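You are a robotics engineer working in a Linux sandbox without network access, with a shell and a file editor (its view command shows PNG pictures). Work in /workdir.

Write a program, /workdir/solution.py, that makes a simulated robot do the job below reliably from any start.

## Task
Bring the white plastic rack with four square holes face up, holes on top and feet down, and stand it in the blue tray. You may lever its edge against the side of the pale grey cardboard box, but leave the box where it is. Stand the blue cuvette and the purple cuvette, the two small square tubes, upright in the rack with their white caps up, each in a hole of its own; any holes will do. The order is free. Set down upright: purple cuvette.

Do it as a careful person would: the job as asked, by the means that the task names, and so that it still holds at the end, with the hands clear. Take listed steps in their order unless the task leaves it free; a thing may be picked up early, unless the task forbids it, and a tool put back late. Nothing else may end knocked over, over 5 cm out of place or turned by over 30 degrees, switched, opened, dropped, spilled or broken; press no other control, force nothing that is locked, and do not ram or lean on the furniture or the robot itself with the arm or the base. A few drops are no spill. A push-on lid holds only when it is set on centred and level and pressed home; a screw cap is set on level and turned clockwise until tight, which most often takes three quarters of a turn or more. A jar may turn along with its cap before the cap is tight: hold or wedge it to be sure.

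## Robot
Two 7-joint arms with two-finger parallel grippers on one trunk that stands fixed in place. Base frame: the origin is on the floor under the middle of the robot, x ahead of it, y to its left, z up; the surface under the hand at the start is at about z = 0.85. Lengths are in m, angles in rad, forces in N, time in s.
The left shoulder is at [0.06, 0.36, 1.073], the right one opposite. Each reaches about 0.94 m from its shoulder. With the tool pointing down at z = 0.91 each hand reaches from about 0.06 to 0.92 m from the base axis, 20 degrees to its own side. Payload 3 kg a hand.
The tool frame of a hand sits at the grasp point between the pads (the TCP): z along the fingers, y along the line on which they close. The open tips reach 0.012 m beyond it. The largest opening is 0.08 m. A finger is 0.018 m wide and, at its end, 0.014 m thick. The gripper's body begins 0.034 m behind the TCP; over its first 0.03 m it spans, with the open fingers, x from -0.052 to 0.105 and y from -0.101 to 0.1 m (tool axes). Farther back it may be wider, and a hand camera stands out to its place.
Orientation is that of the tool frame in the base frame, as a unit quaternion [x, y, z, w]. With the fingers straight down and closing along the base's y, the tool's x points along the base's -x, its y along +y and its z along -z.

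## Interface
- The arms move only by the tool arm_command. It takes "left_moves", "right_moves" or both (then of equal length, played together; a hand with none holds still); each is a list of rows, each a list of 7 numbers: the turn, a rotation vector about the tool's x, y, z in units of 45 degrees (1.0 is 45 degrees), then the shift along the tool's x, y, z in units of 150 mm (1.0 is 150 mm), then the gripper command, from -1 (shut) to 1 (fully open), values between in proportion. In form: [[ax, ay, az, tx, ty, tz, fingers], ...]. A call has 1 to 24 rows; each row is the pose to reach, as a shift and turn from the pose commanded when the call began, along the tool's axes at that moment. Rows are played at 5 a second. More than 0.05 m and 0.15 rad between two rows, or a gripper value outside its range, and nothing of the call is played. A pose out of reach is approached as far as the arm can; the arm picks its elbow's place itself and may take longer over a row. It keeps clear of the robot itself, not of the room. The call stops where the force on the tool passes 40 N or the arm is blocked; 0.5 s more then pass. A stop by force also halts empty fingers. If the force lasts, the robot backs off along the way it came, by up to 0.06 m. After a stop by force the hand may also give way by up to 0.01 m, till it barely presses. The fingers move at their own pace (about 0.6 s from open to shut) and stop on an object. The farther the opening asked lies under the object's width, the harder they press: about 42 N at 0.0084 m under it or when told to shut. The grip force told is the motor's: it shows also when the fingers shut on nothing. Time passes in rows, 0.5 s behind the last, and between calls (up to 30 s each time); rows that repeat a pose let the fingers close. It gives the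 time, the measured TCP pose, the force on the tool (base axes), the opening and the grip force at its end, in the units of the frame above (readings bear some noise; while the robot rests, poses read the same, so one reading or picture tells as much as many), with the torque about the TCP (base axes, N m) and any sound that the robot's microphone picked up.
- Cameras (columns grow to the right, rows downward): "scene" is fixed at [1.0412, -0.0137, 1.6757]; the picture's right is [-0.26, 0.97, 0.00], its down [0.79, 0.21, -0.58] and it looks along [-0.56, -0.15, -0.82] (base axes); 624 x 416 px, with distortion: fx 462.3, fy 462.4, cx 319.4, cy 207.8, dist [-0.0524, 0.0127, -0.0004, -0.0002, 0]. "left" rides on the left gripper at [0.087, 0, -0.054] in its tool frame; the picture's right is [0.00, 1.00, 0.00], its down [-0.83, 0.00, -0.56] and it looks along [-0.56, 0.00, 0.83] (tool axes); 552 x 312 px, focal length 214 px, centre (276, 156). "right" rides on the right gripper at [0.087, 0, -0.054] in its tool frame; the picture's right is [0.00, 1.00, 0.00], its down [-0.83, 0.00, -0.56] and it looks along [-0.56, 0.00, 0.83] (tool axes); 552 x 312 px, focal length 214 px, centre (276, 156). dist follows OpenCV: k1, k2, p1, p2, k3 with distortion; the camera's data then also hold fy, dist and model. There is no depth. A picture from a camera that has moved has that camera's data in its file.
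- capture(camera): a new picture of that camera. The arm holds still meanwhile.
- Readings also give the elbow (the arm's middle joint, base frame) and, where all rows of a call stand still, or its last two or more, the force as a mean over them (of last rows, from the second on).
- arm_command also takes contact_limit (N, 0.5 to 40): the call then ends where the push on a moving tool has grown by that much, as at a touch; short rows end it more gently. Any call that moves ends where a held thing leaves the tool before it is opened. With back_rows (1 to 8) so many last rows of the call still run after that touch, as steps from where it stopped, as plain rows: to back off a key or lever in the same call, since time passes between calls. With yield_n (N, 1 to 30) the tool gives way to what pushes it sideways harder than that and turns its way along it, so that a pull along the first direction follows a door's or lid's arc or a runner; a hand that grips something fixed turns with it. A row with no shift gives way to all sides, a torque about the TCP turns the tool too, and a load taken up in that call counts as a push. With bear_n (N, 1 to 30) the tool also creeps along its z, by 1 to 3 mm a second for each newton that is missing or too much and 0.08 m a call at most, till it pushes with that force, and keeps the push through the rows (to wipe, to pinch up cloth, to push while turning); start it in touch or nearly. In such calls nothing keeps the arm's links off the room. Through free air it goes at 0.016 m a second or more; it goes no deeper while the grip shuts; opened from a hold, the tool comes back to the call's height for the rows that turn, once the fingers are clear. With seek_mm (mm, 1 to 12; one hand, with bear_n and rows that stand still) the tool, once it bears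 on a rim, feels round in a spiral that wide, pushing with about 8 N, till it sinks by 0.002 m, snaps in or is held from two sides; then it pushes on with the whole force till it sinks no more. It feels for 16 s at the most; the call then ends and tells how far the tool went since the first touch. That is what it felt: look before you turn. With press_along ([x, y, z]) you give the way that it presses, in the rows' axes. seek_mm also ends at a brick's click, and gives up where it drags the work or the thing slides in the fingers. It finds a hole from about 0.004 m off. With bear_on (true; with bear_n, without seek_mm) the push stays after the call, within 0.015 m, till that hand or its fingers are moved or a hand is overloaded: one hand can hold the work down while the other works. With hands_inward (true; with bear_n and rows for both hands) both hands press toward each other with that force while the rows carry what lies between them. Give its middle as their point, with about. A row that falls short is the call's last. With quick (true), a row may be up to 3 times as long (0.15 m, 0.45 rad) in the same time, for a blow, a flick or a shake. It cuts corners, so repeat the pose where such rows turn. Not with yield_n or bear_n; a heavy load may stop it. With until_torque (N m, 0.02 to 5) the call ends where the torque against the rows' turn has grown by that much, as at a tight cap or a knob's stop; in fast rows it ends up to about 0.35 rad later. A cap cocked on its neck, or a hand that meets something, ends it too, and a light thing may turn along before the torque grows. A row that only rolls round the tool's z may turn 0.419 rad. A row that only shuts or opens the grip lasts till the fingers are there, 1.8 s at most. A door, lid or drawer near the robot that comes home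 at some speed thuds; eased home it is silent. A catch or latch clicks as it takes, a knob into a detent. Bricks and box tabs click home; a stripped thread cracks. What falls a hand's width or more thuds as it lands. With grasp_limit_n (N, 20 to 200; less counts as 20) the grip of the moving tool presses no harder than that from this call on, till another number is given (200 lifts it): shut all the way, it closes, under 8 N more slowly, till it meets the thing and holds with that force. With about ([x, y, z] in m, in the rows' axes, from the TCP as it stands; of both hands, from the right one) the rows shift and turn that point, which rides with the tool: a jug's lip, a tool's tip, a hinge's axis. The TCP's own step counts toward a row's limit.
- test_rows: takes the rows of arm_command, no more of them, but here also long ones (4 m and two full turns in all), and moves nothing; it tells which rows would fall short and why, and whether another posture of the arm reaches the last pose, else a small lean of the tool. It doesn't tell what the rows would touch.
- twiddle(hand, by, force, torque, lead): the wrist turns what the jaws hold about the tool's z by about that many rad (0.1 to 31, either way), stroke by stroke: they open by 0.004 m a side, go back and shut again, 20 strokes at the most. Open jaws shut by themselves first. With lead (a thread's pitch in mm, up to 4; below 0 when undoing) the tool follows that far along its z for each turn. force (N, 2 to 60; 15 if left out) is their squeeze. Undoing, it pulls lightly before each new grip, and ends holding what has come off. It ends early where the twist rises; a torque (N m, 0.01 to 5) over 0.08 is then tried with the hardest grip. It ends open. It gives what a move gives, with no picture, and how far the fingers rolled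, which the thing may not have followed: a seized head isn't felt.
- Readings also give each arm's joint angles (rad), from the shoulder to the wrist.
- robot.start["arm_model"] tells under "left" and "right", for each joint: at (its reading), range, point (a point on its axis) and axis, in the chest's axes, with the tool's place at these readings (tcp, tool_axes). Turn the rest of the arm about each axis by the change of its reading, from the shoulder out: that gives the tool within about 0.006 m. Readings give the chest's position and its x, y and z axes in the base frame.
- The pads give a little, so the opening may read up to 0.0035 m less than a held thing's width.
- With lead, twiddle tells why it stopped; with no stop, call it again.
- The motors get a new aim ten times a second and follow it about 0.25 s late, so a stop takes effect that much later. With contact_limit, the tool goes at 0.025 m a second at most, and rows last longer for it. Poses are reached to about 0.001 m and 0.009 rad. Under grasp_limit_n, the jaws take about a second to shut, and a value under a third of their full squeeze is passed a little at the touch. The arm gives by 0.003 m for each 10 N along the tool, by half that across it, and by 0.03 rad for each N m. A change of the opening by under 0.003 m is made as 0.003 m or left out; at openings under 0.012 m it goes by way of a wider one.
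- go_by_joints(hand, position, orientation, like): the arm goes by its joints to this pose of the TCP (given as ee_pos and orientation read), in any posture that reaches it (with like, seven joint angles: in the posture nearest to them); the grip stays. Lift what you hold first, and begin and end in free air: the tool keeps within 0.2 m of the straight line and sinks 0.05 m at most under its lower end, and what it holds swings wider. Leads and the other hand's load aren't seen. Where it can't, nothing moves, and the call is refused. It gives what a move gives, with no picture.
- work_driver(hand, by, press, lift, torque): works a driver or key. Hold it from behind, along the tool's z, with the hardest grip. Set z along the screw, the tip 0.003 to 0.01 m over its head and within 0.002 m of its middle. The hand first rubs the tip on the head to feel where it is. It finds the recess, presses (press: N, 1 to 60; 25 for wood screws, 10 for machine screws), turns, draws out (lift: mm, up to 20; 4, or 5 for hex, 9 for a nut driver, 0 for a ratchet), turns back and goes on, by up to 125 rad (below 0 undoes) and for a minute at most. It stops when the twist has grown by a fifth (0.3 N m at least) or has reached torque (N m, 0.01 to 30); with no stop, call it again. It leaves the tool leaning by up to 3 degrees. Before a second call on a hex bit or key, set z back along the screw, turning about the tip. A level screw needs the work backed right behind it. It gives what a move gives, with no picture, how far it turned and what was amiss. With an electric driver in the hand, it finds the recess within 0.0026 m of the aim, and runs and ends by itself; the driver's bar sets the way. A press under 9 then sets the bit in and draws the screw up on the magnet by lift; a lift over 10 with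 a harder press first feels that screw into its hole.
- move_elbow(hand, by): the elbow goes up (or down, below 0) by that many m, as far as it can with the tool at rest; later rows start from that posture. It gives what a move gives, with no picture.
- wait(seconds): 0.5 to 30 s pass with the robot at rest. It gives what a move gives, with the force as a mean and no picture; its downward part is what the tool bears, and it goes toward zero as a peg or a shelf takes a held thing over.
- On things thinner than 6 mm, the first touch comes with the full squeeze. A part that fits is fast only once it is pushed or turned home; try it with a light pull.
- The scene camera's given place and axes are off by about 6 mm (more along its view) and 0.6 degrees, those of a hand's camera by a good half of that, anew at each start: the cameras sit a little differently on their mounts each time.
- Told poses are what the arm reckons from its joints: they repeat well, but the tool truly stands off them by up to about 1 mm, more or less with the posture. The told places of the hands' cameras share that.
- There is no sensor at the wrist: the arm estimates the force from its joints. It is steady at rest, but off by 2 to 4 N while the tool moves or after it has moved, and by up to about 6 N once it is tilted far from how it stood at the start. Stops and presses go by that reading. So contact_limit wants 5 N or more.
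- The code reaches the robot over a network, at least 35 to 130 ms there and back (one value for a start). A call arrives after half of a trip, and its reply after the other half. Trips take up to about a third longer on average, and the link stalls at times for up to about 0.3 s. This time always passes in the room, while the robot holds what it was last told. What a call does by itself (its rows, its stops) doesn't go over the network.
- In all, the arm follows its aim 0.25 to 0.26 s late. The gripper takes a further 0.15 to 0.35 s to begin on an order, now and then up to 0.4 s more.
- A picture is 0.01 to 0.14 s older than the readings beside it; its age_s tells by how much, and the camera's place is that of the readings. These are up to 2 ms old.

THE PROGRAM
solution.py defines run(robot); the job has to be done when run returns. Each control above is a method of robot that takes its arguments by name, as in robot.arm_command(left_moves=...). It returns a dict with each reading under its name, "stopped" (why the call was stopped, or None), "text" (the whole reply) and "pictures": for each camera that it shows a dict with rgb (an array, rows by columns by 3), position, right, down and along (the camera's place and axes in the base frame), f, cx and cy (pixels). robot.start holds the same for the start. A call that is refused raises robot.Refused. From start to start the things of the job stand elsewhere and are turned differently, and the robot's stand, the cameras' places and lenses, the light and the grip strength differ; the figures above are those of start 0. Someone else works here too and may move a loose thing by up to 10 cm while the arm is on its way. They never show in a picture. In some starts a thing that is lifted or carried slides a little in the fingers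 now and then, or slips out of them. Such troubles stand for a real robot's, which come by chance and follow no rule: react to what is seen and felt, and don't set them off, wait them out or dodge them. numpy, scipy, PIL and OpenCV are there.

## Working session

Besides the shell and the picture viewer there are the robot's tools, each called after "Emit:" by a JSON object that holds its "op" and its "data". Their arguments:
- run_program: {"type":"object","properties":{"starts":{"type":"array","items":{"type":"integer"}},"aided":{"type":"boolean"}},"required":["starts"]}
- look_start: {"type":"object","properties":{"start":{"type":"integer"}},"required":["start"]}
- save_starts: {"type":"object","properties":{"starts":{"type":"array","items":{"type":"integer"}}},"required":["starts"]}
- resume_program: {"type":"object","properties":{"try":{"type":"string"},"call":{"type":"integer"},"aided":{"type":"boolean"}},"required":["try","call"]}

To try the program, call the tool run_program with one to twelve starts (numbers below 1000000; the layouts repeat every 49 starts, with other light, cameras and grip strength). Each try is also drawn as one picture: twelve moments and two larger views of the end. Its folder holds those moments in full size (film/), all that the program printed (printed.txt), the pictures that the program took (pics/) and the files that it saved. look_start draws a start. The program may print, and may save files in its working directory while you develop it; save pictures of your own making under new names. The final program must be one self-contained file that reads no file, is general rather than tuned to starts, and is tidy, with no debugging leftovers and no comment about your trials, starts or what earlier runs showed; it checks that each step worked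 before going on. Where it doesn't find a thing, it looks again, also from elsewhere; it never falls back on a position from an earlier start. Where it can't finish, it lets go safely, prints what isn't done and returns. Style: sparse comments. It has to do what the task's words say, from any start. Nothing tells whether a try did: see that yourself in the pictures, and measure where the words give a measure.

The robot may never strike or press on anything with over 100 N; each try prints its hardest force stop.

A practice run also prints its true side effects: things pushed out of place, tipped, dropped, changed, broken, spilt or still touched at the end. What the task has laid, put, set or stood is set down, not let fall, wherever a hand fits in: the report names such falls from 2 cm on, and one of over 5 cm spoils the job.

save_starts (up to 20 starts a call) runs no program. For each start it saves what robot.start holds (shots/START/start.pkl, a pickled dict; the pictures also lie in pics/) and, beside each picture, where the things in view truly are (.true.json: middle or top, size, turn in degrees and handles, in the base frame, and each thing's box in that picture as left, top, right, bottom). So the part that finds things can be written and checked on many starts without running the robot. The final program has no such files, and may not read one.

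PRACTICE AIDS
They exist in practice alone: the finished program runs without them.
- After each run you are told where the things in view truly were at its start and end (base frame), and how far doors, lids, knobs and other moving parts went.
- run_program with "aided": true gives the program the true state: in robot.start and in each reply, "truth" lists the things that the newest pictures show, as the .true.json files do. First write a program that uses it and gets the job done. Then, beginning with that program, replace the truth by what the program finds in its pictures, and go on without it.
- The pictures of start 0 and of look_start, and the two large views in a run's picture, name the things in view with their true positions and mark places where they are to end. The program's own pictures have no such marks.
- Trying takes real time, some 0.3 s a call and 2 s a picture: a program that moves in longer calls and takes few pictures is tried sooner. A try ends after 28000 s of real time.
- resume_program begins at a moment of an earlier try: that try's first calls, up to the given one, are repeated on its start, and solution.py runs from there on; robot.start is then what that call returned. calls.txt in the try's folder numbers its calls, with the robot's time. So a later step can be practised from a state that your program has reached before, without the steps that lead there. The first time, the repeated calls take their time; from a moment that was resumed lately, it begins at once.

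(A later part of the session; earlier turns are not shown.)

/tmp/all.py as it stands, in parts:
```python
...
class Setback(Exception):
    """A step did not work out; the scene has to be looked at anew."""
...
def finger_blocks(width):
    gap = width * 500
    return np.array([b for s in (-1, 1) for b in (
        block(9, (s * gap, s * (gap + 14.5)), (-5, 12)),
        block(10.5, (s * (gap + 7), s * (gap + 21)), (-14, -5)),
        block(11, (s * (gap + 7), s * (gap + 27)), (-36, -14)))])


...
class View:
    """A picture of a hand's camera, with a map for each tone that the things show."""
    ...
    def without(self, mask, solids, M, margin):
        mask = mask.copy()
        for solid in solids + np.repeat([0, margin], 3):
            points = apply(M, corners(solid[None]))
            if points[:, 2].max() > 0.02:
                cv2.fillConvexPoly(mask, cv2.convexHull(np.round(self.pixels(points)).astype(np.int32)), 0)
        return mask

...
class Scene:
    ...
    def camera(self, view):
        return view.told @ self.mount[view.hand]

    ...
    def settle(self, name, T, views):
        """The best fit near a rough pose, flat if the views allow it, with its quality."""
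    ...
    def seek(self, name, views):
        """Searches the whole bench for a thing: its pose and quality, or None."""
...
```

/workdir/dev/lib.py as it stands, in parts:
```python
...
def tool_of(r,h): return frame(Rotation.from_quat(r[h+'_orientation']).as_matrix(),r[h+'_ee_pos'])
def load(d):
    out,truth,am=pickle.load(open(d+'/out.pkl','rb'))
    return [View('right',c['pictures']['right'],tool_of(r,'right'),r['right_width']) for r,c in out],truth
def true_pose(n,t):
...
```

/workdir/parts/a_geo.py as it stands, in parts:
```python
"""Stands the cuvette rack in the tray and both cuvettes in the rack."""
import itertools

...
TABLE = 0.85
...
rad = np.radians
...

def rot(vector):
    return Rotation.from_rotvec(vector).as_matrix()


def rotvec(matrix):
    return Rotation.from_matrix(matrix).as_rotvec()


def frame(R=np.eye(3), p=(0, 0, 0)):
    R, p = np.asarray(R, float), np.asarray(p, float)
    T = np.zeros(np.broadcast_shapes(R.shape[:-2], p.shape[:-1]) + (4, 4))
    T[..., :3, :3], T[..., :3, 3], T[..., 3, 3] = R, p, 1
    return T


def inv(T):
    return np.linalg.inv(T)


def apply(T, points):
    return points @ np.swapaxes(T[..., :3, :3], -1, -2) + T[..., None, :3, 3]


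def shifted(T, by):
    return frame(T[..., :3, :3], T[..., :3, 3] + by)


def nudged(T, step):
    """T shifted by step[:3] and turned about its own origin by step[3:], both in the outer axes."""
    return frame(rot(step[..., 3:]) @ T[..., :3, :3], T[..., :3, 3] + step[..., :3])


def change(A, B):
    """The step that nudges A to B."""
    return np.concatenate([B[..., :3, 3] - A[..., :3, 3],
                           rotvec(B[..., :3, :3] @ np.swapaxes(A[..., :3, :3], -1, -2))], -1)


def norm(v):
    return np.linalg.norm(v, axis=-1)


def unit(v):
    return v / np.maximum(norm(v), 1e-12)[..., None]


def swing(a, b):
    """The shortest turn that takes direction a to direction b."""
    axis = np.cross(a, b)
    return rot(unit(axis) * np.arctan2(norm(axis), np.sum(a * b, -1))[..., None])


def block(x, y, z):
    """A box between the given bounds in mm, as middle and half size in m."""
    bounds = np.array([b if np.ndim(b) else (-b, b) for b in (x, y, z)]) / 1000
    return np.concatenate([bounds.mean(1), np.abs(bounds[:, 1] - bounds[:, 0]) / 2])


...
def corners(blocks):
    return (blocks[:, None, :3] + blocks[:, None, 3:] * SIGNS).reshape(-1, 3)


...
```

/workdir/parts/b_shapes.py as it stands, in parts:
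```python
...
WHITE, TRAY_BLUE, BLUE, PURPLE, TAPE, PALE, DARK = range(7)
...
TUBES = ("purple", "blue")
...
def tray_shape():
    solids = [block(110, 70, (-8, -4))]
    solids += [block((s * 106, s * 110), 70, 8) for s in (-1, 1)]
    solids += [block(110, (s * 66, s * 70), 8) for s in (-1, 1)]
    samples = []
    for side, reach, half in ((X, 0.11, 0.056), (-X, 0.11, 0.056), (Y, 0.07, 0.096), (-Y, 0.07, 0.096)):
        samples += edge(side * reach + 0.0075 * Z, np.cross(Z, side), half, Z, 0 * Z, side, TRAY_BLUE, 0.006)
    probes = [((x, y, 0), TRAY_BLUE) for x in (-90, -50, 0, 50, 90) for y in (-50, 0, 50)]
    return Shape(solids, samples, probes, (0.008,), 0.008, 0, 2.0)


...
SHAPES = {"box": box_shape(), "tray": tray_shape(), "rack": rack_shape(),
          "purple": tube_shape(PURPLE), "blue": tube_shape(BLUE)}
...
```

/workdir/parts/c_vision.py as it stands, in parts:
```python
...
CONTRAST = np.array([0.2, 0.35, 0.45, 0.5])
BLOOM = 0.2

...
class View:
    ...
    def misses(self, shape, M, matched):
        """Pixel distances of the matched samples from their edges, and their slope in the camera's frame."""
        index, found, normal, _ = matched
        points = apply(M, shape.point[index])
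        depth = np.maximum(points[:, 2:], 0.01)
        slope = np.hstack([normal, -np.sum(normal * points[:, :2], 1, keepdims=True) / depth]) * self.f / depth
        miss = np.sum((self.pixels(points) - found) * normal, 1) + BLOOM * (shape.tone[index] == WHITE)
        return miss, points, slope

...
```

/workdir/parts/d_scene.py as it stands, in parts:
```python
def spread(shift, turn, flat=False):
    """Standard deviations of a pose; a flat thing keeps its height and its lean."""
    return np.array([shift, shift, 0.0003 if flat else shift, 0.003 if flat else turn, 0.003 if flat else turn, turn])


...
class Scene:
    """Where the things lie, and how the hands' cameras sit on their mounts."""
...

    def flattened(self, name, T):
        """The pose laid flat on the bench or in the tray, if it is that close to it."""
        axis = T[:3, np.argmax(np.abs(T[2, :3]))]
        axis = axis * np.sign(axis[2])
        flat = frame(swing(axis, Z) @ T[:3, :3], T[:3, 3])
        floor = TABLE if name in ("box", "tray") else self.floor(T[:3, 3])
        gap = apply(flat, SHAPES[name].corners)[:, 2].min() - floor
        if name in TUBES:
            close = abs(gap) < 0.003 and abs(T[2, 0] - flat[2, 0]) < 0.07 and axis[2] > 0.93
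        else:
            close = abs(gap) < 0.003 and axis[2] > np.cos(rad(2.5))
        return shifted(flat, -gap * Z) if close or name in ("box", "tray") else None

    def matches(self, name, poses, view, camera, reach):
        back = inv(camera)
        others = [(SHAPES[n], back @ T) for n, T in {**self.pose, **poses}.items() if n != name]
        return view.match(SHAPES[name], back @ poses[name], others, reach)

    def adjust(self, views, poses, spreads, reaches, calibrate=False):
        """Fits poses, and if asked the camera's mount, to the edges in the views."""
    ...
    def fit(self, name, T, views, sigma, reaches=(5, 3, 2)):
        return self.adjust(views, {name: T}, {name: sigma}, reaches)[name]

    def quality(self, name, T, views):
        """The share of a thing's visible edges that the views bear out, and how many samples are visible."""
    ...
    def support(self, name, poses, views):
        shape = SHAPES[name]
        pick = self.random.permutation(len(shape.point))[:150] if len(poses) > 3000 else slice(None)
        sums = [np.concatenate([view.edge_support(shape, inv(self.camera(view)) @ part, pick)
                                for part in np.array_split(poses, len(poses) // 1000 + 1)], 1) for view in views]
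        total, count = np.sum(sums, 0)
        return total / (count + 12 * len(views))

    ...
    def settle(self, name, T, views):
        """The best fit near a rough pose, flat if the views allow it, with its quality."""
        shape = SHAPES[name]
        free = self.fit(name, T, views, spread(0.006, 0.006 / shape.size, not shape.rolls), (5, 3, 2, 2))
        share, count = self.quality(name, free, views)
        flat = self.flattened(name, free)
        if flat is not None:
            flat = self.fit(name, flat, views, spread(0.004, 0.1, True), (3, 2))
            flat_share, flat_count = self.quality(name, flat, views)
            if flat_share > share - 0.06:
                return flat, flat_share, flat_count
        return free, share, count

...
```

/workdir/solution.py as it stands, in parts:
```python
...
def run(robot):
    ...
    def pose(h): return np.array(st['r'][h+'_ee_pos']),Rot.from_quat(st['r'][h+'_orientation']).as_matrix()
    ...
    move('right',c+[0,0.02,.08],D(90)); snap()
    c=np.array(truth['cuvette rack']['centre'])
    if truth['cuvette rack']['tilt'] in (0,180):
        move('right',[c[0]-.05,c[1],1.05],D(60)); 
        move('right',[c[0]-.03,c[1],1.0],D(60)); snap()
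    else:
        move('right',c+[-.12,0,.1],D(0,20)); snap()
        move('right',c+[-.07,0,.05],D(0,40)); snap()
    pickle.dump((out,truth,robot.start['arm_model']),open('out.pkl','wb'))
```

View /tmp/a.png

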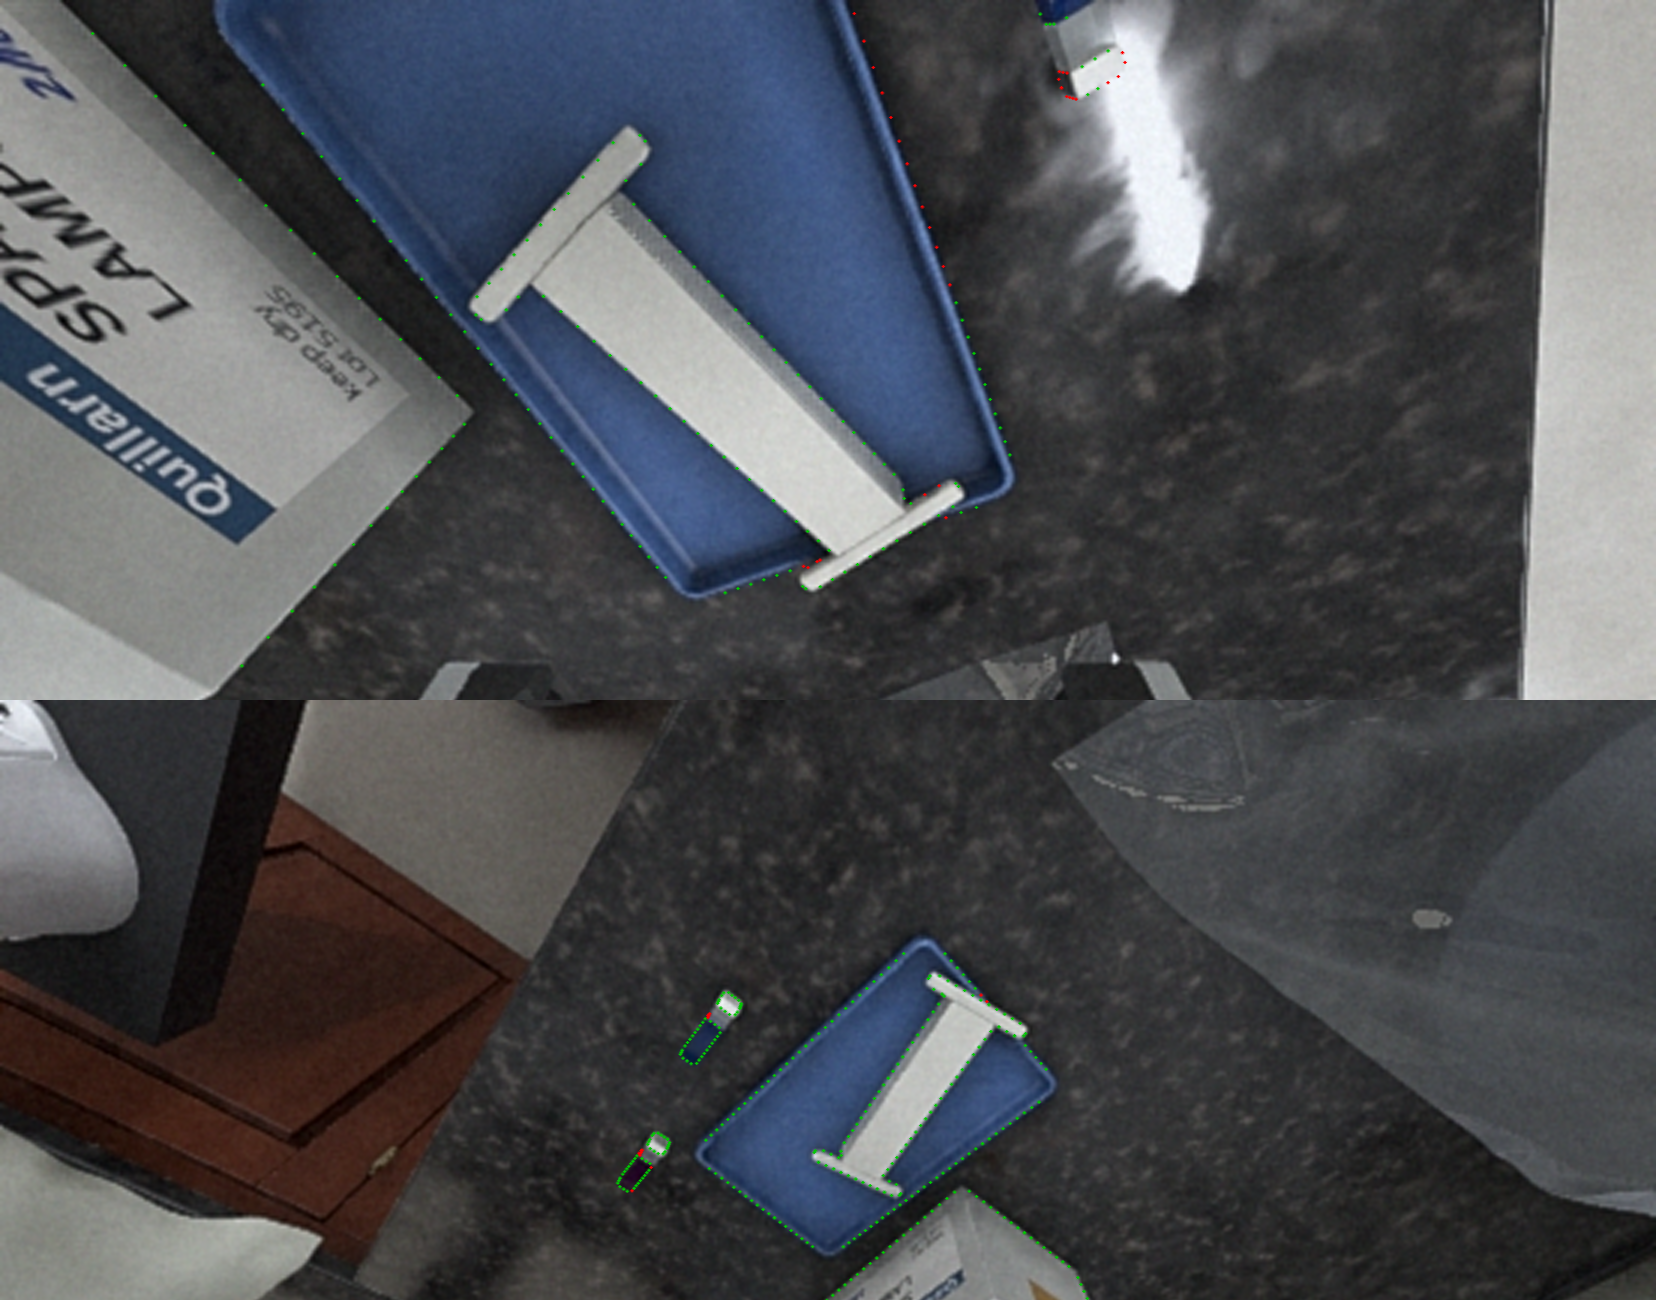

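```bash
cd /workdir; python3 - <<'E'
s=open('/workdir/parts/c_vision.py').read()
s=s.replace("BLOOM = 0.2","BLOOM = np.array([0.2, 0.5, 0.0, 0.0])").replace("BLOOM * (shape.tone[index] == WHITE)","BLOOM[shape.tone[index]]")
open('/workdir/parts/c_vision.py','w').write(s)
s=open('/workdir/parts/b_shapes.py').read()
s=s.replace("(0.008,), 0.008, 0, 2.0)","(0.008,), 0.008, 0, 2.5)")
s+='''

PALM = np.array([
    block(24, 104, (-60, -34)), block(32, 104, (-105, -60)), block(48, 104, (-165, -105)),
    block((-53, -30), 16, (-80, -44)), block((30, 85), 8, (-100, -65)),
    block((72, 95), 14, (-80, -47)), block((90, 107), 14, (-80, -60))])
PAD = 0.005 * Z
'''
open('/workdir/parts/b_shapes.py','w').write(s)
s=open('/workdir/parts/d_scene.py').read()
a=s.index("    def flattened"); b=s.index("    def matches")
s=s[:a]+'''    def flattened(self, name, T):
        """The pose laid flat on the bench or in the tray, if it is that close to it."""
        axis = T[:3, np.argmax(np.abs(T[2, :3]))]
        axis = axis * np.sign(axis[2])
        flat = frame(swing(axis, Z) @ T[:3, :3], T[:3, 3])
        floor = TABLE if name in ("box", "tray") else self.floor(T[:3, 3])
        gap = apply(flat, SHAPES[name].corners)[:, 2].min() - floor
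        if name in TUBES:
            close = abs(gap) < 0.003 and abs(T[:3, 0] @ flat[:3, 0]) > np.cos(rad(5))
        else:
            close = abs(gap) < 0.003 and axis[2] > np.cos(rad(2.5))
        return shifted(flat, -gap * Z) if close or name in ("box", "tray") else None

    def is_flat(self, name, T):
        flat = self.flattened(name, T)
        return flat is not None and norm(change(T, flat)[3:]) < 0.02 and abs(T[2, 3] - flat[2, 3]) < 0.0015

'''+s[b:]
s=s.replace("if flat_share > share - 0.06:","if flat_share > share - (0.12 if name in TUBES else 0.06):")
s+='''
    def calibrate(self, views, trust=False):
        """Fits the camera's mount, and unless they are trusted the things' places too, to views of a still scene."""
        spreads = {n: spread(0.0007, 0.003) if trust else spread(0.005, 0.1, self.is_flat(n, T))
                   for n, T in self.pose.items()}
        poses = self.adjust(views, self.pose, spreads, (7, 5, 3, 2, 2), calibrate=True)
        if not trust:
            self.pose = poses

    def polish(self, name, T, views, sigma):
        """Climbs to the best supported pose nearby by random trials."""
        poses = T[None]
        for scale in (1, 0.6, 0.3, 0.15):
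            steps = self.random.normal(size=(480, 6)) * sigma * scale
            steps[:len(poses)] = 0
            tried = nudged(np.resize(poses, (480, 4, 4)), steps)
            poses = tried[np.argsort(-self.support(name, tried, views))[:8]]
        return poses[0]

    def refit(self, name, view):
        """A thing's pose as one more view has it, with its quality."""
        T, shape = self.pose[name], SHAPES[name]
        flat = self.is_flat(name, T)
        sigma = spread(0.003, 0.003 / shape.size, True) if flat else spread(0.0015, 0.03)
        near = self.fit(name, T, [view], sigma, (4, 2.5, 2))
        result = (near,) + self.quality(name, near, [view])
        if result[1] < 0.75 and result[2] > 15:
            far = self.fit(name, self.polish(name, T, [view], sigma * (2 if flat else 1)), [view], sigma, (3, 2))
            other = (far,) + self.quality(name, far, [view])
            if other[1] > result[1] + 0.1 and other[2] > 0.7 * result[2]:
                result = other
        return result

    def in_hand(self, name, grip, view):
        """A held thing's pose in the tool's frame, with its quality; it can only slide along the pads."""
        local, shape = Scene(), SHAPES[name]
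        local.mount, view = self.mount, copy.copy(view)
        view.told = inv(view.tool) @ view.told
        kept = np.array([0.0012, 0.0012, 0.0012, 0.01, 0.015, 0.01])
        near = local.fit(name, grip, [view], kept, (5, 3, 2))
        result = (near,) + local.quality(name, near, [view])
        if result[1] < 0.8:
            slid = np.array([0.004, 0.0008, 0.004, 0.005, 0.12, 0.005])
            far = local.fit(name, local.polish(name, grip, [view], slid), [view], slid, (4, 2.5, 2))
            other = (far,) + local.quality(name, far, [view])
            if other[1] > result[1] + 0.08 and other[2] > 0.6 * result[2]:
                result = other
        return result
'''
s=s.replace("local, shape = Scene(), SHAPES[name]","local = Scene()")
open('/workdir/parts/d_scene.py','w').write(s)
s=open('/workdir/parts/a_geo.py').read()
s=s.replace("import itertools","import copy\nimport itertools")
s=s.replace('''def rot(vector):
    return Rotation.from_rotvec(vector).as_matrix()


def rotvec(matrix):
    return Rotation.from_matrix(matrix).as_rotvec()
''','''def rot(vector):
    return Rotation.from_rotvec(np.reshape(vector, (-1, 3))).as_matrix().reshape(np.shape(vector) + (3,))


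def rotvec(matrix):
    return Rotation.from_matrix(matrix.reshape(-1, 3, 3)).as_rotvec().reshape(matrix.shape[:-1])
''')
s+='''

def gaps(poses, blocks, obstacles):
    """For each pose, a lower bound of the distance between the carried blocks and the (pose, blocks) obstacles."""
    flat = poses.reshape(-1, 4, 4)
    least = np.full(len(flat), 0.1)
    span = norm(corners(blocks)).max()
    for place, solids in obstacles:
        M = inv(place) @ flat
        reach = norm(np.maximum(np.abs(M[:, None, :3, 3] - solids[:, :3]) - solids[:, 3:], 0)).min(1)
        close = np.flatnonzero(reach < span + 0.1)
        for part in np.array_split(close, len(close) // 500 + 1):
            own = np.swapaxes(M[part, :3, :3], 1, 2)
            mixed = np.cross(np.eye(3)[:, None], own[:, None]).reshape(-1, 9, 3)
            axes = np.swapaxes(unit(np.concatenate([own * 0 + np.eye(3), own, mixed + 1e-6], 1)), 1, 2)
            apart = np.abs((apply(M[part], blocks[:, :3]) @ axes)[:, :, None] - (solids[:, :3] @ axes)[:, None])
            apart -= (blocks[:, 3:] @ np.abs(own @ axes))[:, :, None] + (solids[:, 3:] @ np.abs(axes))[:, None]
            least[part] = np.minimum(least[part], apart.max(3).min((1, 2)))
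    return least.reshape(poses.shape[:-2])


def distances(points, obstacles):
    """How far each point is from the nearest obstacle."""
    return np.min([norm(np.maximum(np.abs(apply(inv(place), points)[..., None, :] - solids[:, :3]) - solids[:, 3:], 0))
                   .min(-1) for place, solids in obstacles], 0)
'''
open('/workdir/parts/a_geo.py','w').write(s)
E
cat > parts/e_arm.py <<'E'


# ---------------------------------------------------------------- the arms

DOWN = np.diag([-1.0, 1.0, -1.0])
LINK_RADIUS = 0.075


def pointing(point, yaw=0.0, tilt=0.0):
    """The tool at a point, turned by yaw about the vertical and tilted forward, in degrees."""
    return frame(rot(rad(yaw) * Z) @ rot(-rad(tilt) * Y) @ DOWN, point)


def yaw_and_lean(T):
    lean = swing(-Z, T[..., :3, 2])
    twist = np.swapaxes(lean, -1, -2) @ T[..., :3, :3] @ DOWN
    return np.arctan2(twist[..., 1, 0], twist[..., 0, 0]), (rotvec(lean)[..., None, :] @ twist)[..., 0, :]


def between(A, B, shares, long_way=False):
    """Poses from A to B that turn about the vertical, the short or the long way, while their lean changes evenly."""
    (yaw, lean), (end_yaw, end_lean) = yaw_and_lean(A), yaw_and_lean(B)
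    turn = (end_yaw - yaw + np.pi) % (2 * np.pi) - np.pi
    if long_way:
        turn -= np.copysign(2 * np.pi, turn)
    s = np.asarray(shares)[:, None]
    R = rot((yaw + s * turn) * Z) @ rot(lean + s * (end_lean - lean)) @ DOWN
    return frame(R, A[:3, 3] + s * (B[:3, 3] - A[:3, 3]))


def spaced(start, path, step, turn):
    """The path with poses added or left out, so that rows are about evenly long."""
    path = np.concatenate([start[None], path])
    steps = change(path[:-1], path[1:])
    lengths = np.maximum(np.maximum(norm(steps[:, :3]) / step, norm(steps[:, 3:]) / turn), 1e-9)
    ends = np.cumsum(lengths)
    at = np.linspace(0, ends[-1], int(ends[-1]) + 2)[1:]
    i = np.minimum(np.searchsorted(ends, at), len(ends) - 1)
    return nudged(path[i], steps[i] * (1 - (ends[i] - at) / lengths[i])[:, None])


class Arm:
    """The kinematics of one arm, for many postures at a time."""

    def __init__(self, model, chest):
        self.at, self.limits = np.array(model["at"]), np.array(model["range"])
        self.limits[3, 0] = max(self.limits[3, 0], 0.55)
        self.points = apply(chest, np.array(model["point"]))
        self.axes = unit(np.array(model["axis"]) @ chest[:3, :3].T)
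        self.tool = chest @ frame(rot(rotvec(np.array(model["tool_axes"]).T)), model["tcp"])

    def forward(self, q):
        turns = rot((q - self.at)[..., None] * self.axes)
        moves = frame(turns, self.points - (turns @ self.points[..., None])[..., 0])
        for i in range(1, 7):
            moves[:, i] = moves[:, i - 1] @ moves[:, i]
        R = moves[..., :3, :3]
        points = (R @ self.points[..., None])[..., 0] + moves[..., :3, 3]
        return moves[:, 6] @ self.tool, points, (R @ self.axes[..., None])[..., 0]

    def solve(self, goals, q, rounds):
        """Steps from postures q toward the goals, easing away from the joints' ends; the postures and their misses."""
        low, high = self.limits.T
        for _ in range(rounds):
            tool, points, axes = self.forward(q)
            miss = change(tool, goals) * [1, 1, 1, 0.3, 0.3, 0.3]
            miss *= np.minimum(1, 0.12 / np.maximum(norm(miss), 1e-9))[:, None]
            J = np.concatenate([np.cross(axes, tool[:, None, :3, 3] - points), 0.3 * axes], 2)
            ease = np.maximum(low + 0.4 - q, 0) - np.maximum(q - high + 0.4, 0)
            give = np.where(np.minimum(q - low, high - q) < 0.01, 0.1, 1.0)[..., None] * J
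            ease *= 0.4
            rest = miss - np.sum(J * ease[..., None], 1)
            step = give @ np.linalg.solve(np.swapaxes(J, 1, 2) @ give + 2e-4 * np.eye(6), rest[..., None])
            q = np.clip(q + ease + step[..., 0], low, high)
        return q, norm(change(self.forward(q)[0], goals) * [1, 1, 1, 0.3, 0.3, 0.3])

    def margin(self, q, miss):
        low, high = self.limits.T
        return np.where(miss < 0.004, np.minimum(q - low, high - q).min(-1), -1)

    def reach(self, goals):
        """An easy posture for each goal, and how far it stays from the joints' ends (below 0: out of reach)."""
        away = goals[:, :3, 3] - 0.2 * goals[:, :3, 2] - self.points[0]
        q = np.tile([0, 0.1, 0, 2.0, 0, 1.2, 0], (len(goals), 1))
        q[:, 0] = np.arctan2(away[:, 1], away[:, 0]) * self.axes[0, 2]
        roll = (yaw_and_lean(goals)[0] - yaw_and_lean(self.forward(q)[0])[0]) * -self.axes[0, 2]
        middle = self.limits[6].mean()
        q[:, 6] = (roll - middle + np.pi) % (2 * np.pi) - np.pi + middle
        q, miss = self.solve(goals, np.clip(q, *self.limits.T), 22)
        return q, self.margin(q, miss)

    def follow(self, paths, q):
        """Postures along several paths of equal length, and each path's least margin."""
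        q, postures, margins = np.tile(q, (len(paths), 1)), [], []
        for k in range(paths.shape[1]):
            q, miss = self.solve(paths[:, k], q, 3)
            postures.append(q)
            margins.append(self.margin(q, miss))
        return np.stack(postures, 1), np.stack(margins, 1)

    def link_gaps(self, q, obstacles):
        points = self.forward(q.reshape(-1, 7))[1]
        links = points[:, None, 3] + np.linspace(0, 1, 5)[:, None] * (points[:, None, 4] - points[:, None, 3])
        return (distances(links, obstacles).min(1) - LINK_RADIUS).reshape(q.shape[:-1])
E
cat > dev/t_arm.py <<'E'
from lib import *
import time
np.set_printoptions(precision=2,suppress=True,linewidth=200)
st=pickle.load(open('../shots/0/start.pkl','rb'))
chest=frame(np.array(st['chest axes']).T,st['chest position'])
A={h:Arm(st['arm_model'][h],chest) for h in('left','right')}
out,_,_=pickle.load(open('../runs/006_start32/out.pkl','rb'))
prev=None
for r,c in out:
    q=np.array(r['right_joint angles']); T=tool_of(r,'right')
    e=change(A['right'].forward(q[None])[0][0],T)*1000
    q2,m=A['right'].reach(T[None])
    f=A['right'].follow(between(prev[1],T,np.linspace(0,1,20))[None],prev[0])[0][0,-1] if prev else 0
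    print(norm(e[:3]).round(1),q,q2[0],m,f); prev=q,T
for h in A:
  for p,yaw,tilt in [((.41,-.104,.865),-90,25),((.56,-.104,.865),-90,25),((.53,-.224,.865),-90,25),((.53,-.224,.865),90,-45),((.5,-.3,.895),-90,-65),((.5,-.3,.895),180,-65),((.6,-.3,.895),-135,-65),((.5,-.3,.895),90,-65),((.6,-.2,.923),0,45),((.6,-.2,.923),0,55),((.75,-.2,.923),0,55),((.78,-.02,.9),0,0),((.78,-.02,.9),0,20),((.5,-.15,1),90,90),((.5,-.15,1),-90,-90),((.5,-.15,1),-90,90),((.5,-.15,1),90,-90)]:
    q,m=A[h].reach(pointing(p,yaw,tilt)[None]); 
    if h=='right' or abs(tilt)==90: print(h,p,yaw,tilt,q[0],m)
t=time.time(); A['right'].reach(np.tile(T,(500,1,1))); print(time.time()-t)
E
cd dev; OMP_NUM_THREADS=1 python3 t_arm.py
```

```text
0.6 [ 0.05  0.56  0.35  1.06 -0.18  1.55 -2.44] [ 0.27  0.54  0.    1.06  0.01  1.55 -2.52] [0.51] 0
0.7 [-0.15 -0.01  0.15  1.83 -0.01  1.32 -1.56] [ 0.01 -0.01 -0.    1.83 -0.01  1.32 -1.56] [1.21] [-0.15 -0.01  0.16  1.83 -0.01  1.32 -1.56]
0.7 [-0.1  -0.39  0.45  2.1   0.17  1.4   0.29] [ 0.43 -0.35 -0.    2.11 -0.    1.38  0.43] [0.93] [-0.12 -0.4   0.46  2.11  0.17  1.4   0.28]
0.3 [-0.1   0.04  0.75  1.7  -0.02  1.42  1.52] [0.64 0.03 0.   1.7  0.01 1.42 1.5 ] [0.57] [-0.12  0.04  0.77  1.7  -0.03  1.42  1.53]
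0.6 [-0.18  0.03  0.42  2.43 -0.02  0.69 -0.1 ] [ 0.24  0.02  0.    2.43  0.    0.69 -0.11] [0.61] [-0.26  0.03  0.5   2.43 -0.02  0.69 -0.09]
0.4 [-0.17  0.03  0.45  2.42 -0.02  0.69 -1.28] [ 0.28  0.03  0.    2.42  0.01  0.69 -1.3 ] [0.62] [-0.18  0.03  0.46  2.42 -0.02  0.69 -1.28]
0.7 [-0.31 -0.1   0.62  2.41 -0.12  0.48  0.42] [ 0.32 -0.08 -0.01  2.41 -0.24  0.49  0.51] [0.63] [-0.24 -0.09  0.55  2.41 -0.14  0.48  0.44]
0.6 [-0.29  0.18  0.48  2.28 -1.52  0.17  1.6 ] [ 0.39  0.16 -0.23  2.29 -1.43  0.07  1.58] [0.5] [-0.29  0.18  0.48  2.28 -1.52  0.17  1.6 ]
left (0.5, -0.15, 1) 90 90 [ 1.01  1.37  0.47  0.55 -1.56  2.59 -3.65] [-1.]
left (0.5, -0.15, 1) -90 -90 [ 1.31  1.61 -1.39  0.55 -0.02  2.48 -1.4 ] [-1.]
left (0.5, -0.15, 1) -90 90 [ 0.51  0.41  0.16  2.08  2.09  1.15 -2.62] [0.77]
left (0.5, -0.15, 1) 90 -90 [0.51 0.41 0.16 2.08 2.09 1.15 0.52] [0.77]
right (0.41, -0.104, 0.865) -90 25 [ 2.15  0.97 -1.37  2.37  0.74  1.05  1.77] [0.3]
right (0.56, -0.104, 0.865) -90 25 [ 1.61  0.94 -1.14  1.97  0.54  1.04  1.78] [0.3]
right (0.53, -0.224, 0.865) -90 25 [ 1.59  0.69 -1.17  2.31  0.34  0.77  1.75] [0.32]
right (0.53, -0.224, 0.865) 90 -45 [ 0.59  0.39 -0.1   2.16 -0.71  1.15 -0.59] [0.88]
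right (0.5, -0.3, 0.895) -90 -65 [-0.31  0.26  0.08  2.41  1.15  1.27  0.49] [0.63]
right (0.5, -0.3, 0.895) 180 -65 [ 1.27  0.61 -0.93  3.01  0.08 -0.58 -2.55] [-1.]
right (0.6, -0.3, 0.895) -135 -65 [-0.12  0.25  0.07  2.42  2.05  0.85  0.45] [0.61]
right (0.5, -0.3, 0.895) 90 -65 [ 0.58  0.35 -0.09  2.25 -0.92  1.41 -0.49] [0.78]
right (0.6, -0.2, 0.923) 0 45 [-1.03  0.62  1.3   2.37 -2.1   0.64  1.88] [0.2]
right (0.6, -0.2, 0.923) 0 55 [-1.18  1.12  1.44  2.48 -2.46  1.06  1.77] [0.31]
right (0.75, -0.2, 0.923) 0 55 [ 0.99  0.84 -0.9   2.06 -0.34 -0.46  0.97] [0.11]
right (0.78, -0.02, 0.9) 0 0 [ 0.44  1.08 -0.    0.81  0.    1.25  0.44] [0.26]
right (0.78, -0.02, 0.9) 0 20 [ 0.51  0.83 -0.07  1.36 -0.18  0.65  0.6 ] [0.81]
right (0.5, -0.15, 1) 90 90 [-0.01  0.17  0.02  2.45  1.58  1.56 -2.63] [0.58]
right (0.5, -0.15, 1) -90 -90 [-0.01  0.17  0.02  2.45  1.58  1.56  0.52] [0.58]
right (0.5, -0.15, 1) -90 90 [ 1.88  1.42 -1.37  1.88 -0.08  1.6   1.81] [0.27]
right (0.5, -0.15, 1) 90 -90 [ 0.9   0.59 -0.09  1.78 -0.89  2.08 -0.61] [1.05]
0.03623843193054199
```

```bash
cd /workdir; cat > parts/f_hands.py <<'E'


# ---------------------------------------------------------------- moving

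PARKED = {"left": pointing((0.35, 0.45, 1.3)), "right": pointing((0.38, -0.48, 1.2))}
BENCH = (frame(p=(0.6, 0, TABLE)), block(1500, 1500, (-100, 0))[None])
OPEN = 0.08


def other(hand):
    return "left" if hand == "right" else "right"


def backed(tool, by):
    return shifted(tool, -by * tool[..., :3, 2])


def bonus(value, enough):
    return np.minimum(value / enough, 1)


class Hands:
    """The robot's two hands: what they hold, where they can go and how they get there."""

    def __init__(self, robot, scene):
        self.robot, self.scene, self.now = robot, scene, robot.start
        chest = frame(np.array(self.now["chest axes"]).T, self.now["chest position"])
        self.arms = {hand: Arm(self.now["arm_model"][hand], chest) for hand in PARKED}
        self.opening = {hand: OPEN for hand in PARKED}
        self.held = {}

    def tool(self, hand):
        return frame(Rotation.from_quat(self.now[hand + "_orientation"]).as_matrix(), self.now[hand + "_ee_pos"])

    def width(self, hand):
        return self.now[hand + "_width"]

    def joints(self, hand):
        return np.array(self.now[hand + "_joint angles"])

    def capture(self, hand):
        return View(hand, self.robot.capture(camera=hand)["pictures"][hand], self.tool(hand), self.width(hand))

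    def rows(self, hand, base, path):
        local = inv(base) @ path
        fingers = np.full(len(path), np.clip(self.opening[hand] / 0.04 - 1, -1, 1))
        return np.column_stack([rotvec(local[:, :3, :3]) / rad(45), local[:, :3, 3] / 0.15, fingers])

    def play(self, hand, path, **options):
        """Plays poses as rows; why it stopped early, or None."""
        base = self.tool(hand)
        while len(path):
            rows = self.rows(hand, base, path[:24])
            rows = rows[:max(1, np.cumprod(norm(rows[:, :3]) < 3.6).sum())]
            self.now = self.robot.arm_command(**{hand + "_moves": rows.tolist()}, **options)
            self.check_grip(hand)
            if self.now["stopped"]:
                return self.now["stopped"]
            base, path = path[len(rows) - 1], path[len(rows):]
        return None

    def check_grip(self, hand):
        if hand in self.held and self.width(hand) < 0.006:
            name = self.held.pop(hand)[0]
            self.opening[hand] = 0.03
            raise Setback(f"the {name} has left the fingers")

    def slide(self, hand, goal, step=0.02, **options):
        return self.play(hand, spaced(self.tool(hand), goal[None], step, 0.1), **options)

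    def trim(self, hand, goal, within=0.0005):
        for _ in range(3):
            miss = change(self.tool(hand), goal)
            if norm(miss[:3]) < within and norm(miss[3:]) < 8 * within:
                return
            self.slide(hand, goal)
        if norm(change(self.tool(hand), goal)[:3]) > 0.004:
            raise Setback("the hand falls short of its goal")

    def set_fingers(self, hand, opening, **options):
        self.opening[hand] = opening
        self.play(hand, np.array([self.tool(hand)] * 4), **options)

    def floors(self):
        tray = [(self.scene.pose["tray"], SHAPES["tray"].solids[:1])] if "tray" in self.scene.pose else []
        return [BENCH] + tray

    def obstacles(self, hand, without=()):
        """The things, the other hand, and the bench's left part, where the instrument stands."""
        pose = self.scene.pose
        things = [(T, SHAPES[n].solids[n == "tray":]) for n, T in pose.items() if n not in without]
        edge_y = max(0.08, pose["tray"][1, 3] + 0.135) if "tray" in pose else 0.21
        instrument = frame(p=(0.47, edge_y, TABLE)), block((0, 800), (0, 600), (0, 285))[None]
        partner = self.tool(other(hand)), np.vstack([PALM, finger_blocks(self.width(other(hand)))])
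        return things + [instrument, partner]

    def bulk(self, hand, opening=None, load=None):
        """The blocks of a hand, and of its load if it has one, each with their pose in the tool's frame."""
        parts = [(np.eye(4), np.vstack([PALM, finger_blocks(self.width(hand) if opening is None else opening)]))]
        return parts + ([(load[1], SHAPES[load[0]].solids)] if load else [])

    def rate(self, hand, tools, opening, obstacles):
        """How good each pose is for closing or opening the fingers there; -inf where it is not possible."""
        merit = np.full(len(tools), -np.inf)
        fingers = finger_blocks(opening)
        palm_gap = gaps(tools, PALM, obstacles + self.floors())
        i = np.flatnonzero((palm_gap > 0.004) & (gaps(tools, fingers, self.floors()) > 0.0003))
        way = np.array([backed(tools[i], by) for by in (0, 0.015, 0.03, 0.05)])
        finger_gap = gaps(way, fingers, obstacles).min(0)
        palm_gap = np.minimum(palm_gap[i], gaps(way[2:], PALM, obstacles + self.floors()).min(0))
        free = (finger_gap > 0.0015) & (palm_gap > 0.004)
        i, finger_gap, palm_gap = i[free], finger_gap[free], palm_gap[free]
        if len(i):
            q, margin = self.arms[hand].reach(tools[i])
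            link_gap = self.arms[hand].link_gaps(q, obstacles + [BENCH])
            value = bonus(finger_gap, 0.008) + 2 * bonus(palm_gap, 0.02) + bonus(margin, 0.4) + bonus(link_gap, 0.05)
            merit[i] = np.where((margin > 0.06) & (link_gap > 0.005), value, -np.inf)
        return merit

    def route(self, hand, start, q, goal, then, bulk, obstacles):
        """A clear way from start to goal from which the poses in then are in reach: path and last posture, or None."""
        paths, costs = [], []
        low, high = start[2, 3], goal[2, 3]
        for long_way in (False, True):
            line = between(start, goal, np.linspace(0, 1, 33), long_way)
            across = between(start, goal, np.clip(np.linspace(-1 / 6, 7 / 6, 33), 0, 1), long_way)
            paths.append(line)
            costs.append(0.4 * long_way)
            for rise, (path, knee) in itertools.product((0, 0.03, 0.07, 0.12, 0.19), ((across, 4), (line, 9))):
                path, top = path.copy(), max(low, high) + rise
                path[:, 2, 3] = np.interp(np.arange(33), (0, knee, 32 - knee, 32), (low, top, top, high))
                paths.append(path)
                costs.append(0.4 * long_way + 0.05 + 3 * rise)
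        paths, obstacles = np.array(paths), obstacles + self.floors()
        gap = np.min([gaps(paths @ place, blocks, obstacles) for place, blocks in bulk], 0)
        clear = gap.min(1) > min(0.012, gap[0, 0] - 0.001, gap[0, -1] - 0.001)
        if not clear.any():
            return None
        paths, costs, gap = paths[clear], np.array(costs)[clear], gap[clear]
        postures, margins = self.arms[hand].follow(np.concatenate([paths, np.tile(then, (len(paths), 1, 1, 1))], 1), q)
        link_gap = self.arms[hand].link_gaps(postures, obstacles)
        merit = 3 * bonus(gap, 0.04).mean(1) + 2 * bonus(gap.min(1), 0.025) + bonus(margins.min(1), 0.2) - costs
        merit[(margins[:, 2:].min(1) < 0) | (margins[:, 32:].min(1) < 0.02) | (link_gap[:, 2:].min(1) < 0)] = -np.inf
        best = np.argmax(merit)
        return (paths[best, 1:], postures[best, -1]) if np.isfinite(merit[best]) else None

    def in_reach(self, hand, path):
        path = path[np.unique(np.linspace(0, len(path) - 1, 24).round().astype(int))]
        try:
            reply = self.robot.test_rows(**{hand + "_moves": self.rows(hand, self.tool(hand), path).tolist()})
        except self.robot.Refused:
            return False
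        return "fall short" not in reply["text"]

    def way_to(self, hand, goal, then=None, opening=None):
        """A path from where the hand is to the goal, which the robot confirms to be in reach, or None."""
        then = goal[None] if then is None else then
        found = self.route(hand, self.tool(hand), self.joints(hand), goal, then,
                           self.bulk(hand, opening, self.held.get(hand)), self.obstacles(hand))
        return found[0] if found and self.in_reach(hand, np.concatenate([found[0], then])) else None

    def go(self, hand, path):
        careful = hand in self.held
        stopped = self.play(hand, spaced(self.tool(hand), path, 0.02 if careful else 0.035, 0.1 if careful else 0.13))
        if stopped:
            raise Setback(f"the arm was stopped: {stopped}")
        self.trim(hand, path[-1], 0.002)

    def travel(self, hand, goal):
        path = self.way_to(hand, goal)
        if path is not None:
            self.go(hand, path)
        return path is not None

    def rise(self, hand, height):
        tool = self.tool(hand)
        if tool[2, 3] < height - 0.01:
            self.slide(hand, shifted(tool, (height - tool[2, 3]) * Z), 0.03)

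    def park(self, hand, afresh=False):
        """Takes a hand out of the way; afresh also brings the arm back into its easiest posture."""
        goal = PARKED[hand]
        if norm(change(self.tool(hand), goal)) > 0.03 and not self.travel(hand, goal):
            self.rise(hand, 1.25)
            afresh = True
        if afresh:
            self.now = self.robot.go_by_joints(
                hand=hand, position=goal[:3, 3].tolist(), like=self.arms[hand].reach(goal[None])[0][0].tolist(),
                orientation=Rotation.from_matrix(goal[:3, :3]).as_quat().tolist())
E
cat > parts/g_job.py <<'E'


# ---------------------------------------------------------------- the job

VANTAGES = [pointing((0.47, -0.17, 1.2)), pointing((0.52, -0.02, 1.2), -50), pointing((0.62, -0.36, 1.17), 90),
            pointing((0.74, -0.17, 1.17), 160), pointing((0.5, -0.42, 1.1)), pointing((0.42, -0.05, 1.1), -10),
            pointing((0.72, -0.02, 1.17), 20), pointing((0.8, -0.42, 1.12), 90), pointing((0.45, -0.25, 1.05), 120)]
CAP_UP = rot(-np.pi / 2 * Y)
HOVER = 0.055
LIFT = 0.035
SEEN = 0.5


def yawed(R, angles):
    return rot(np.outer(rad(angles), Z)) @ R


class Job:
    def __init__(self, robot):
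        self.scene = Scene()
        self.hands = Hands(robot, self.scene)
        self.calibrated = False
        self.unsure = True
        self.near_edge = 0.56
        self.doubted = {}
        self.release = {}

    # ------------------------------------------------------------ the state of things

    def hole_of(self, name):
        """The number of the hole in which a cuvette stands cap up, or None."""
        if name not in self.scene.pose or "rack" not in self.scene.pose:
            return None
        T = inv(self.scene.pose["rack"]) @ self.scene.pose[name]
        foot = T[:3, 3] - TUBE_END * T[:3, 0]
        hole = int(np.argmin(np.abs(np.array(HOLES) - foot[0])))
        seated = np.abs(foot - (HOLES[hole], 0, HOLE_FLOOR)).max() < 0.0055 and T[2, 0] > np.cos(rad(16))
        return hole if seated else None

    def rack_done(self):
        pose = self.scene.pose
        if "rack" not in pose or "tray" not in pose:
            return False
        inside = apply(inv(pose["tray"]) @ pose["rack"], SHAPES["rack"].corners)
        return pose["rack"][2, 2] > np.cos(rad(3)) and (np.abs(inside[:, :2]) < (0.108, 0.068)).all()

    def undone(self):
        return ["rack"] * (not self.rack_done()) + [name for name in TUBES if self.hole_of(name) is None]

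    def riders(self, name):
        seated = [tube for tube in TUBES if self.hole_of(tube) is not None]
        return seated if name == "rack" else ["rack"] + seated if name == "tray" and self.rack_done() else []

    def put(self, name, T):
        """Notes a thing's new pose; what stands in it goes along."""
        pose = self.scene.pose
        if name in ("rack", "tray") and name in pose:
            if T[:3, 0] @ pose[name][:3, 0] < 0:
                T = T @ frame(rot(np.pi * Z))
            for rider in self.riders(name):
                pose[rider] = T @ inv(pose[name]) @ pose[rider]
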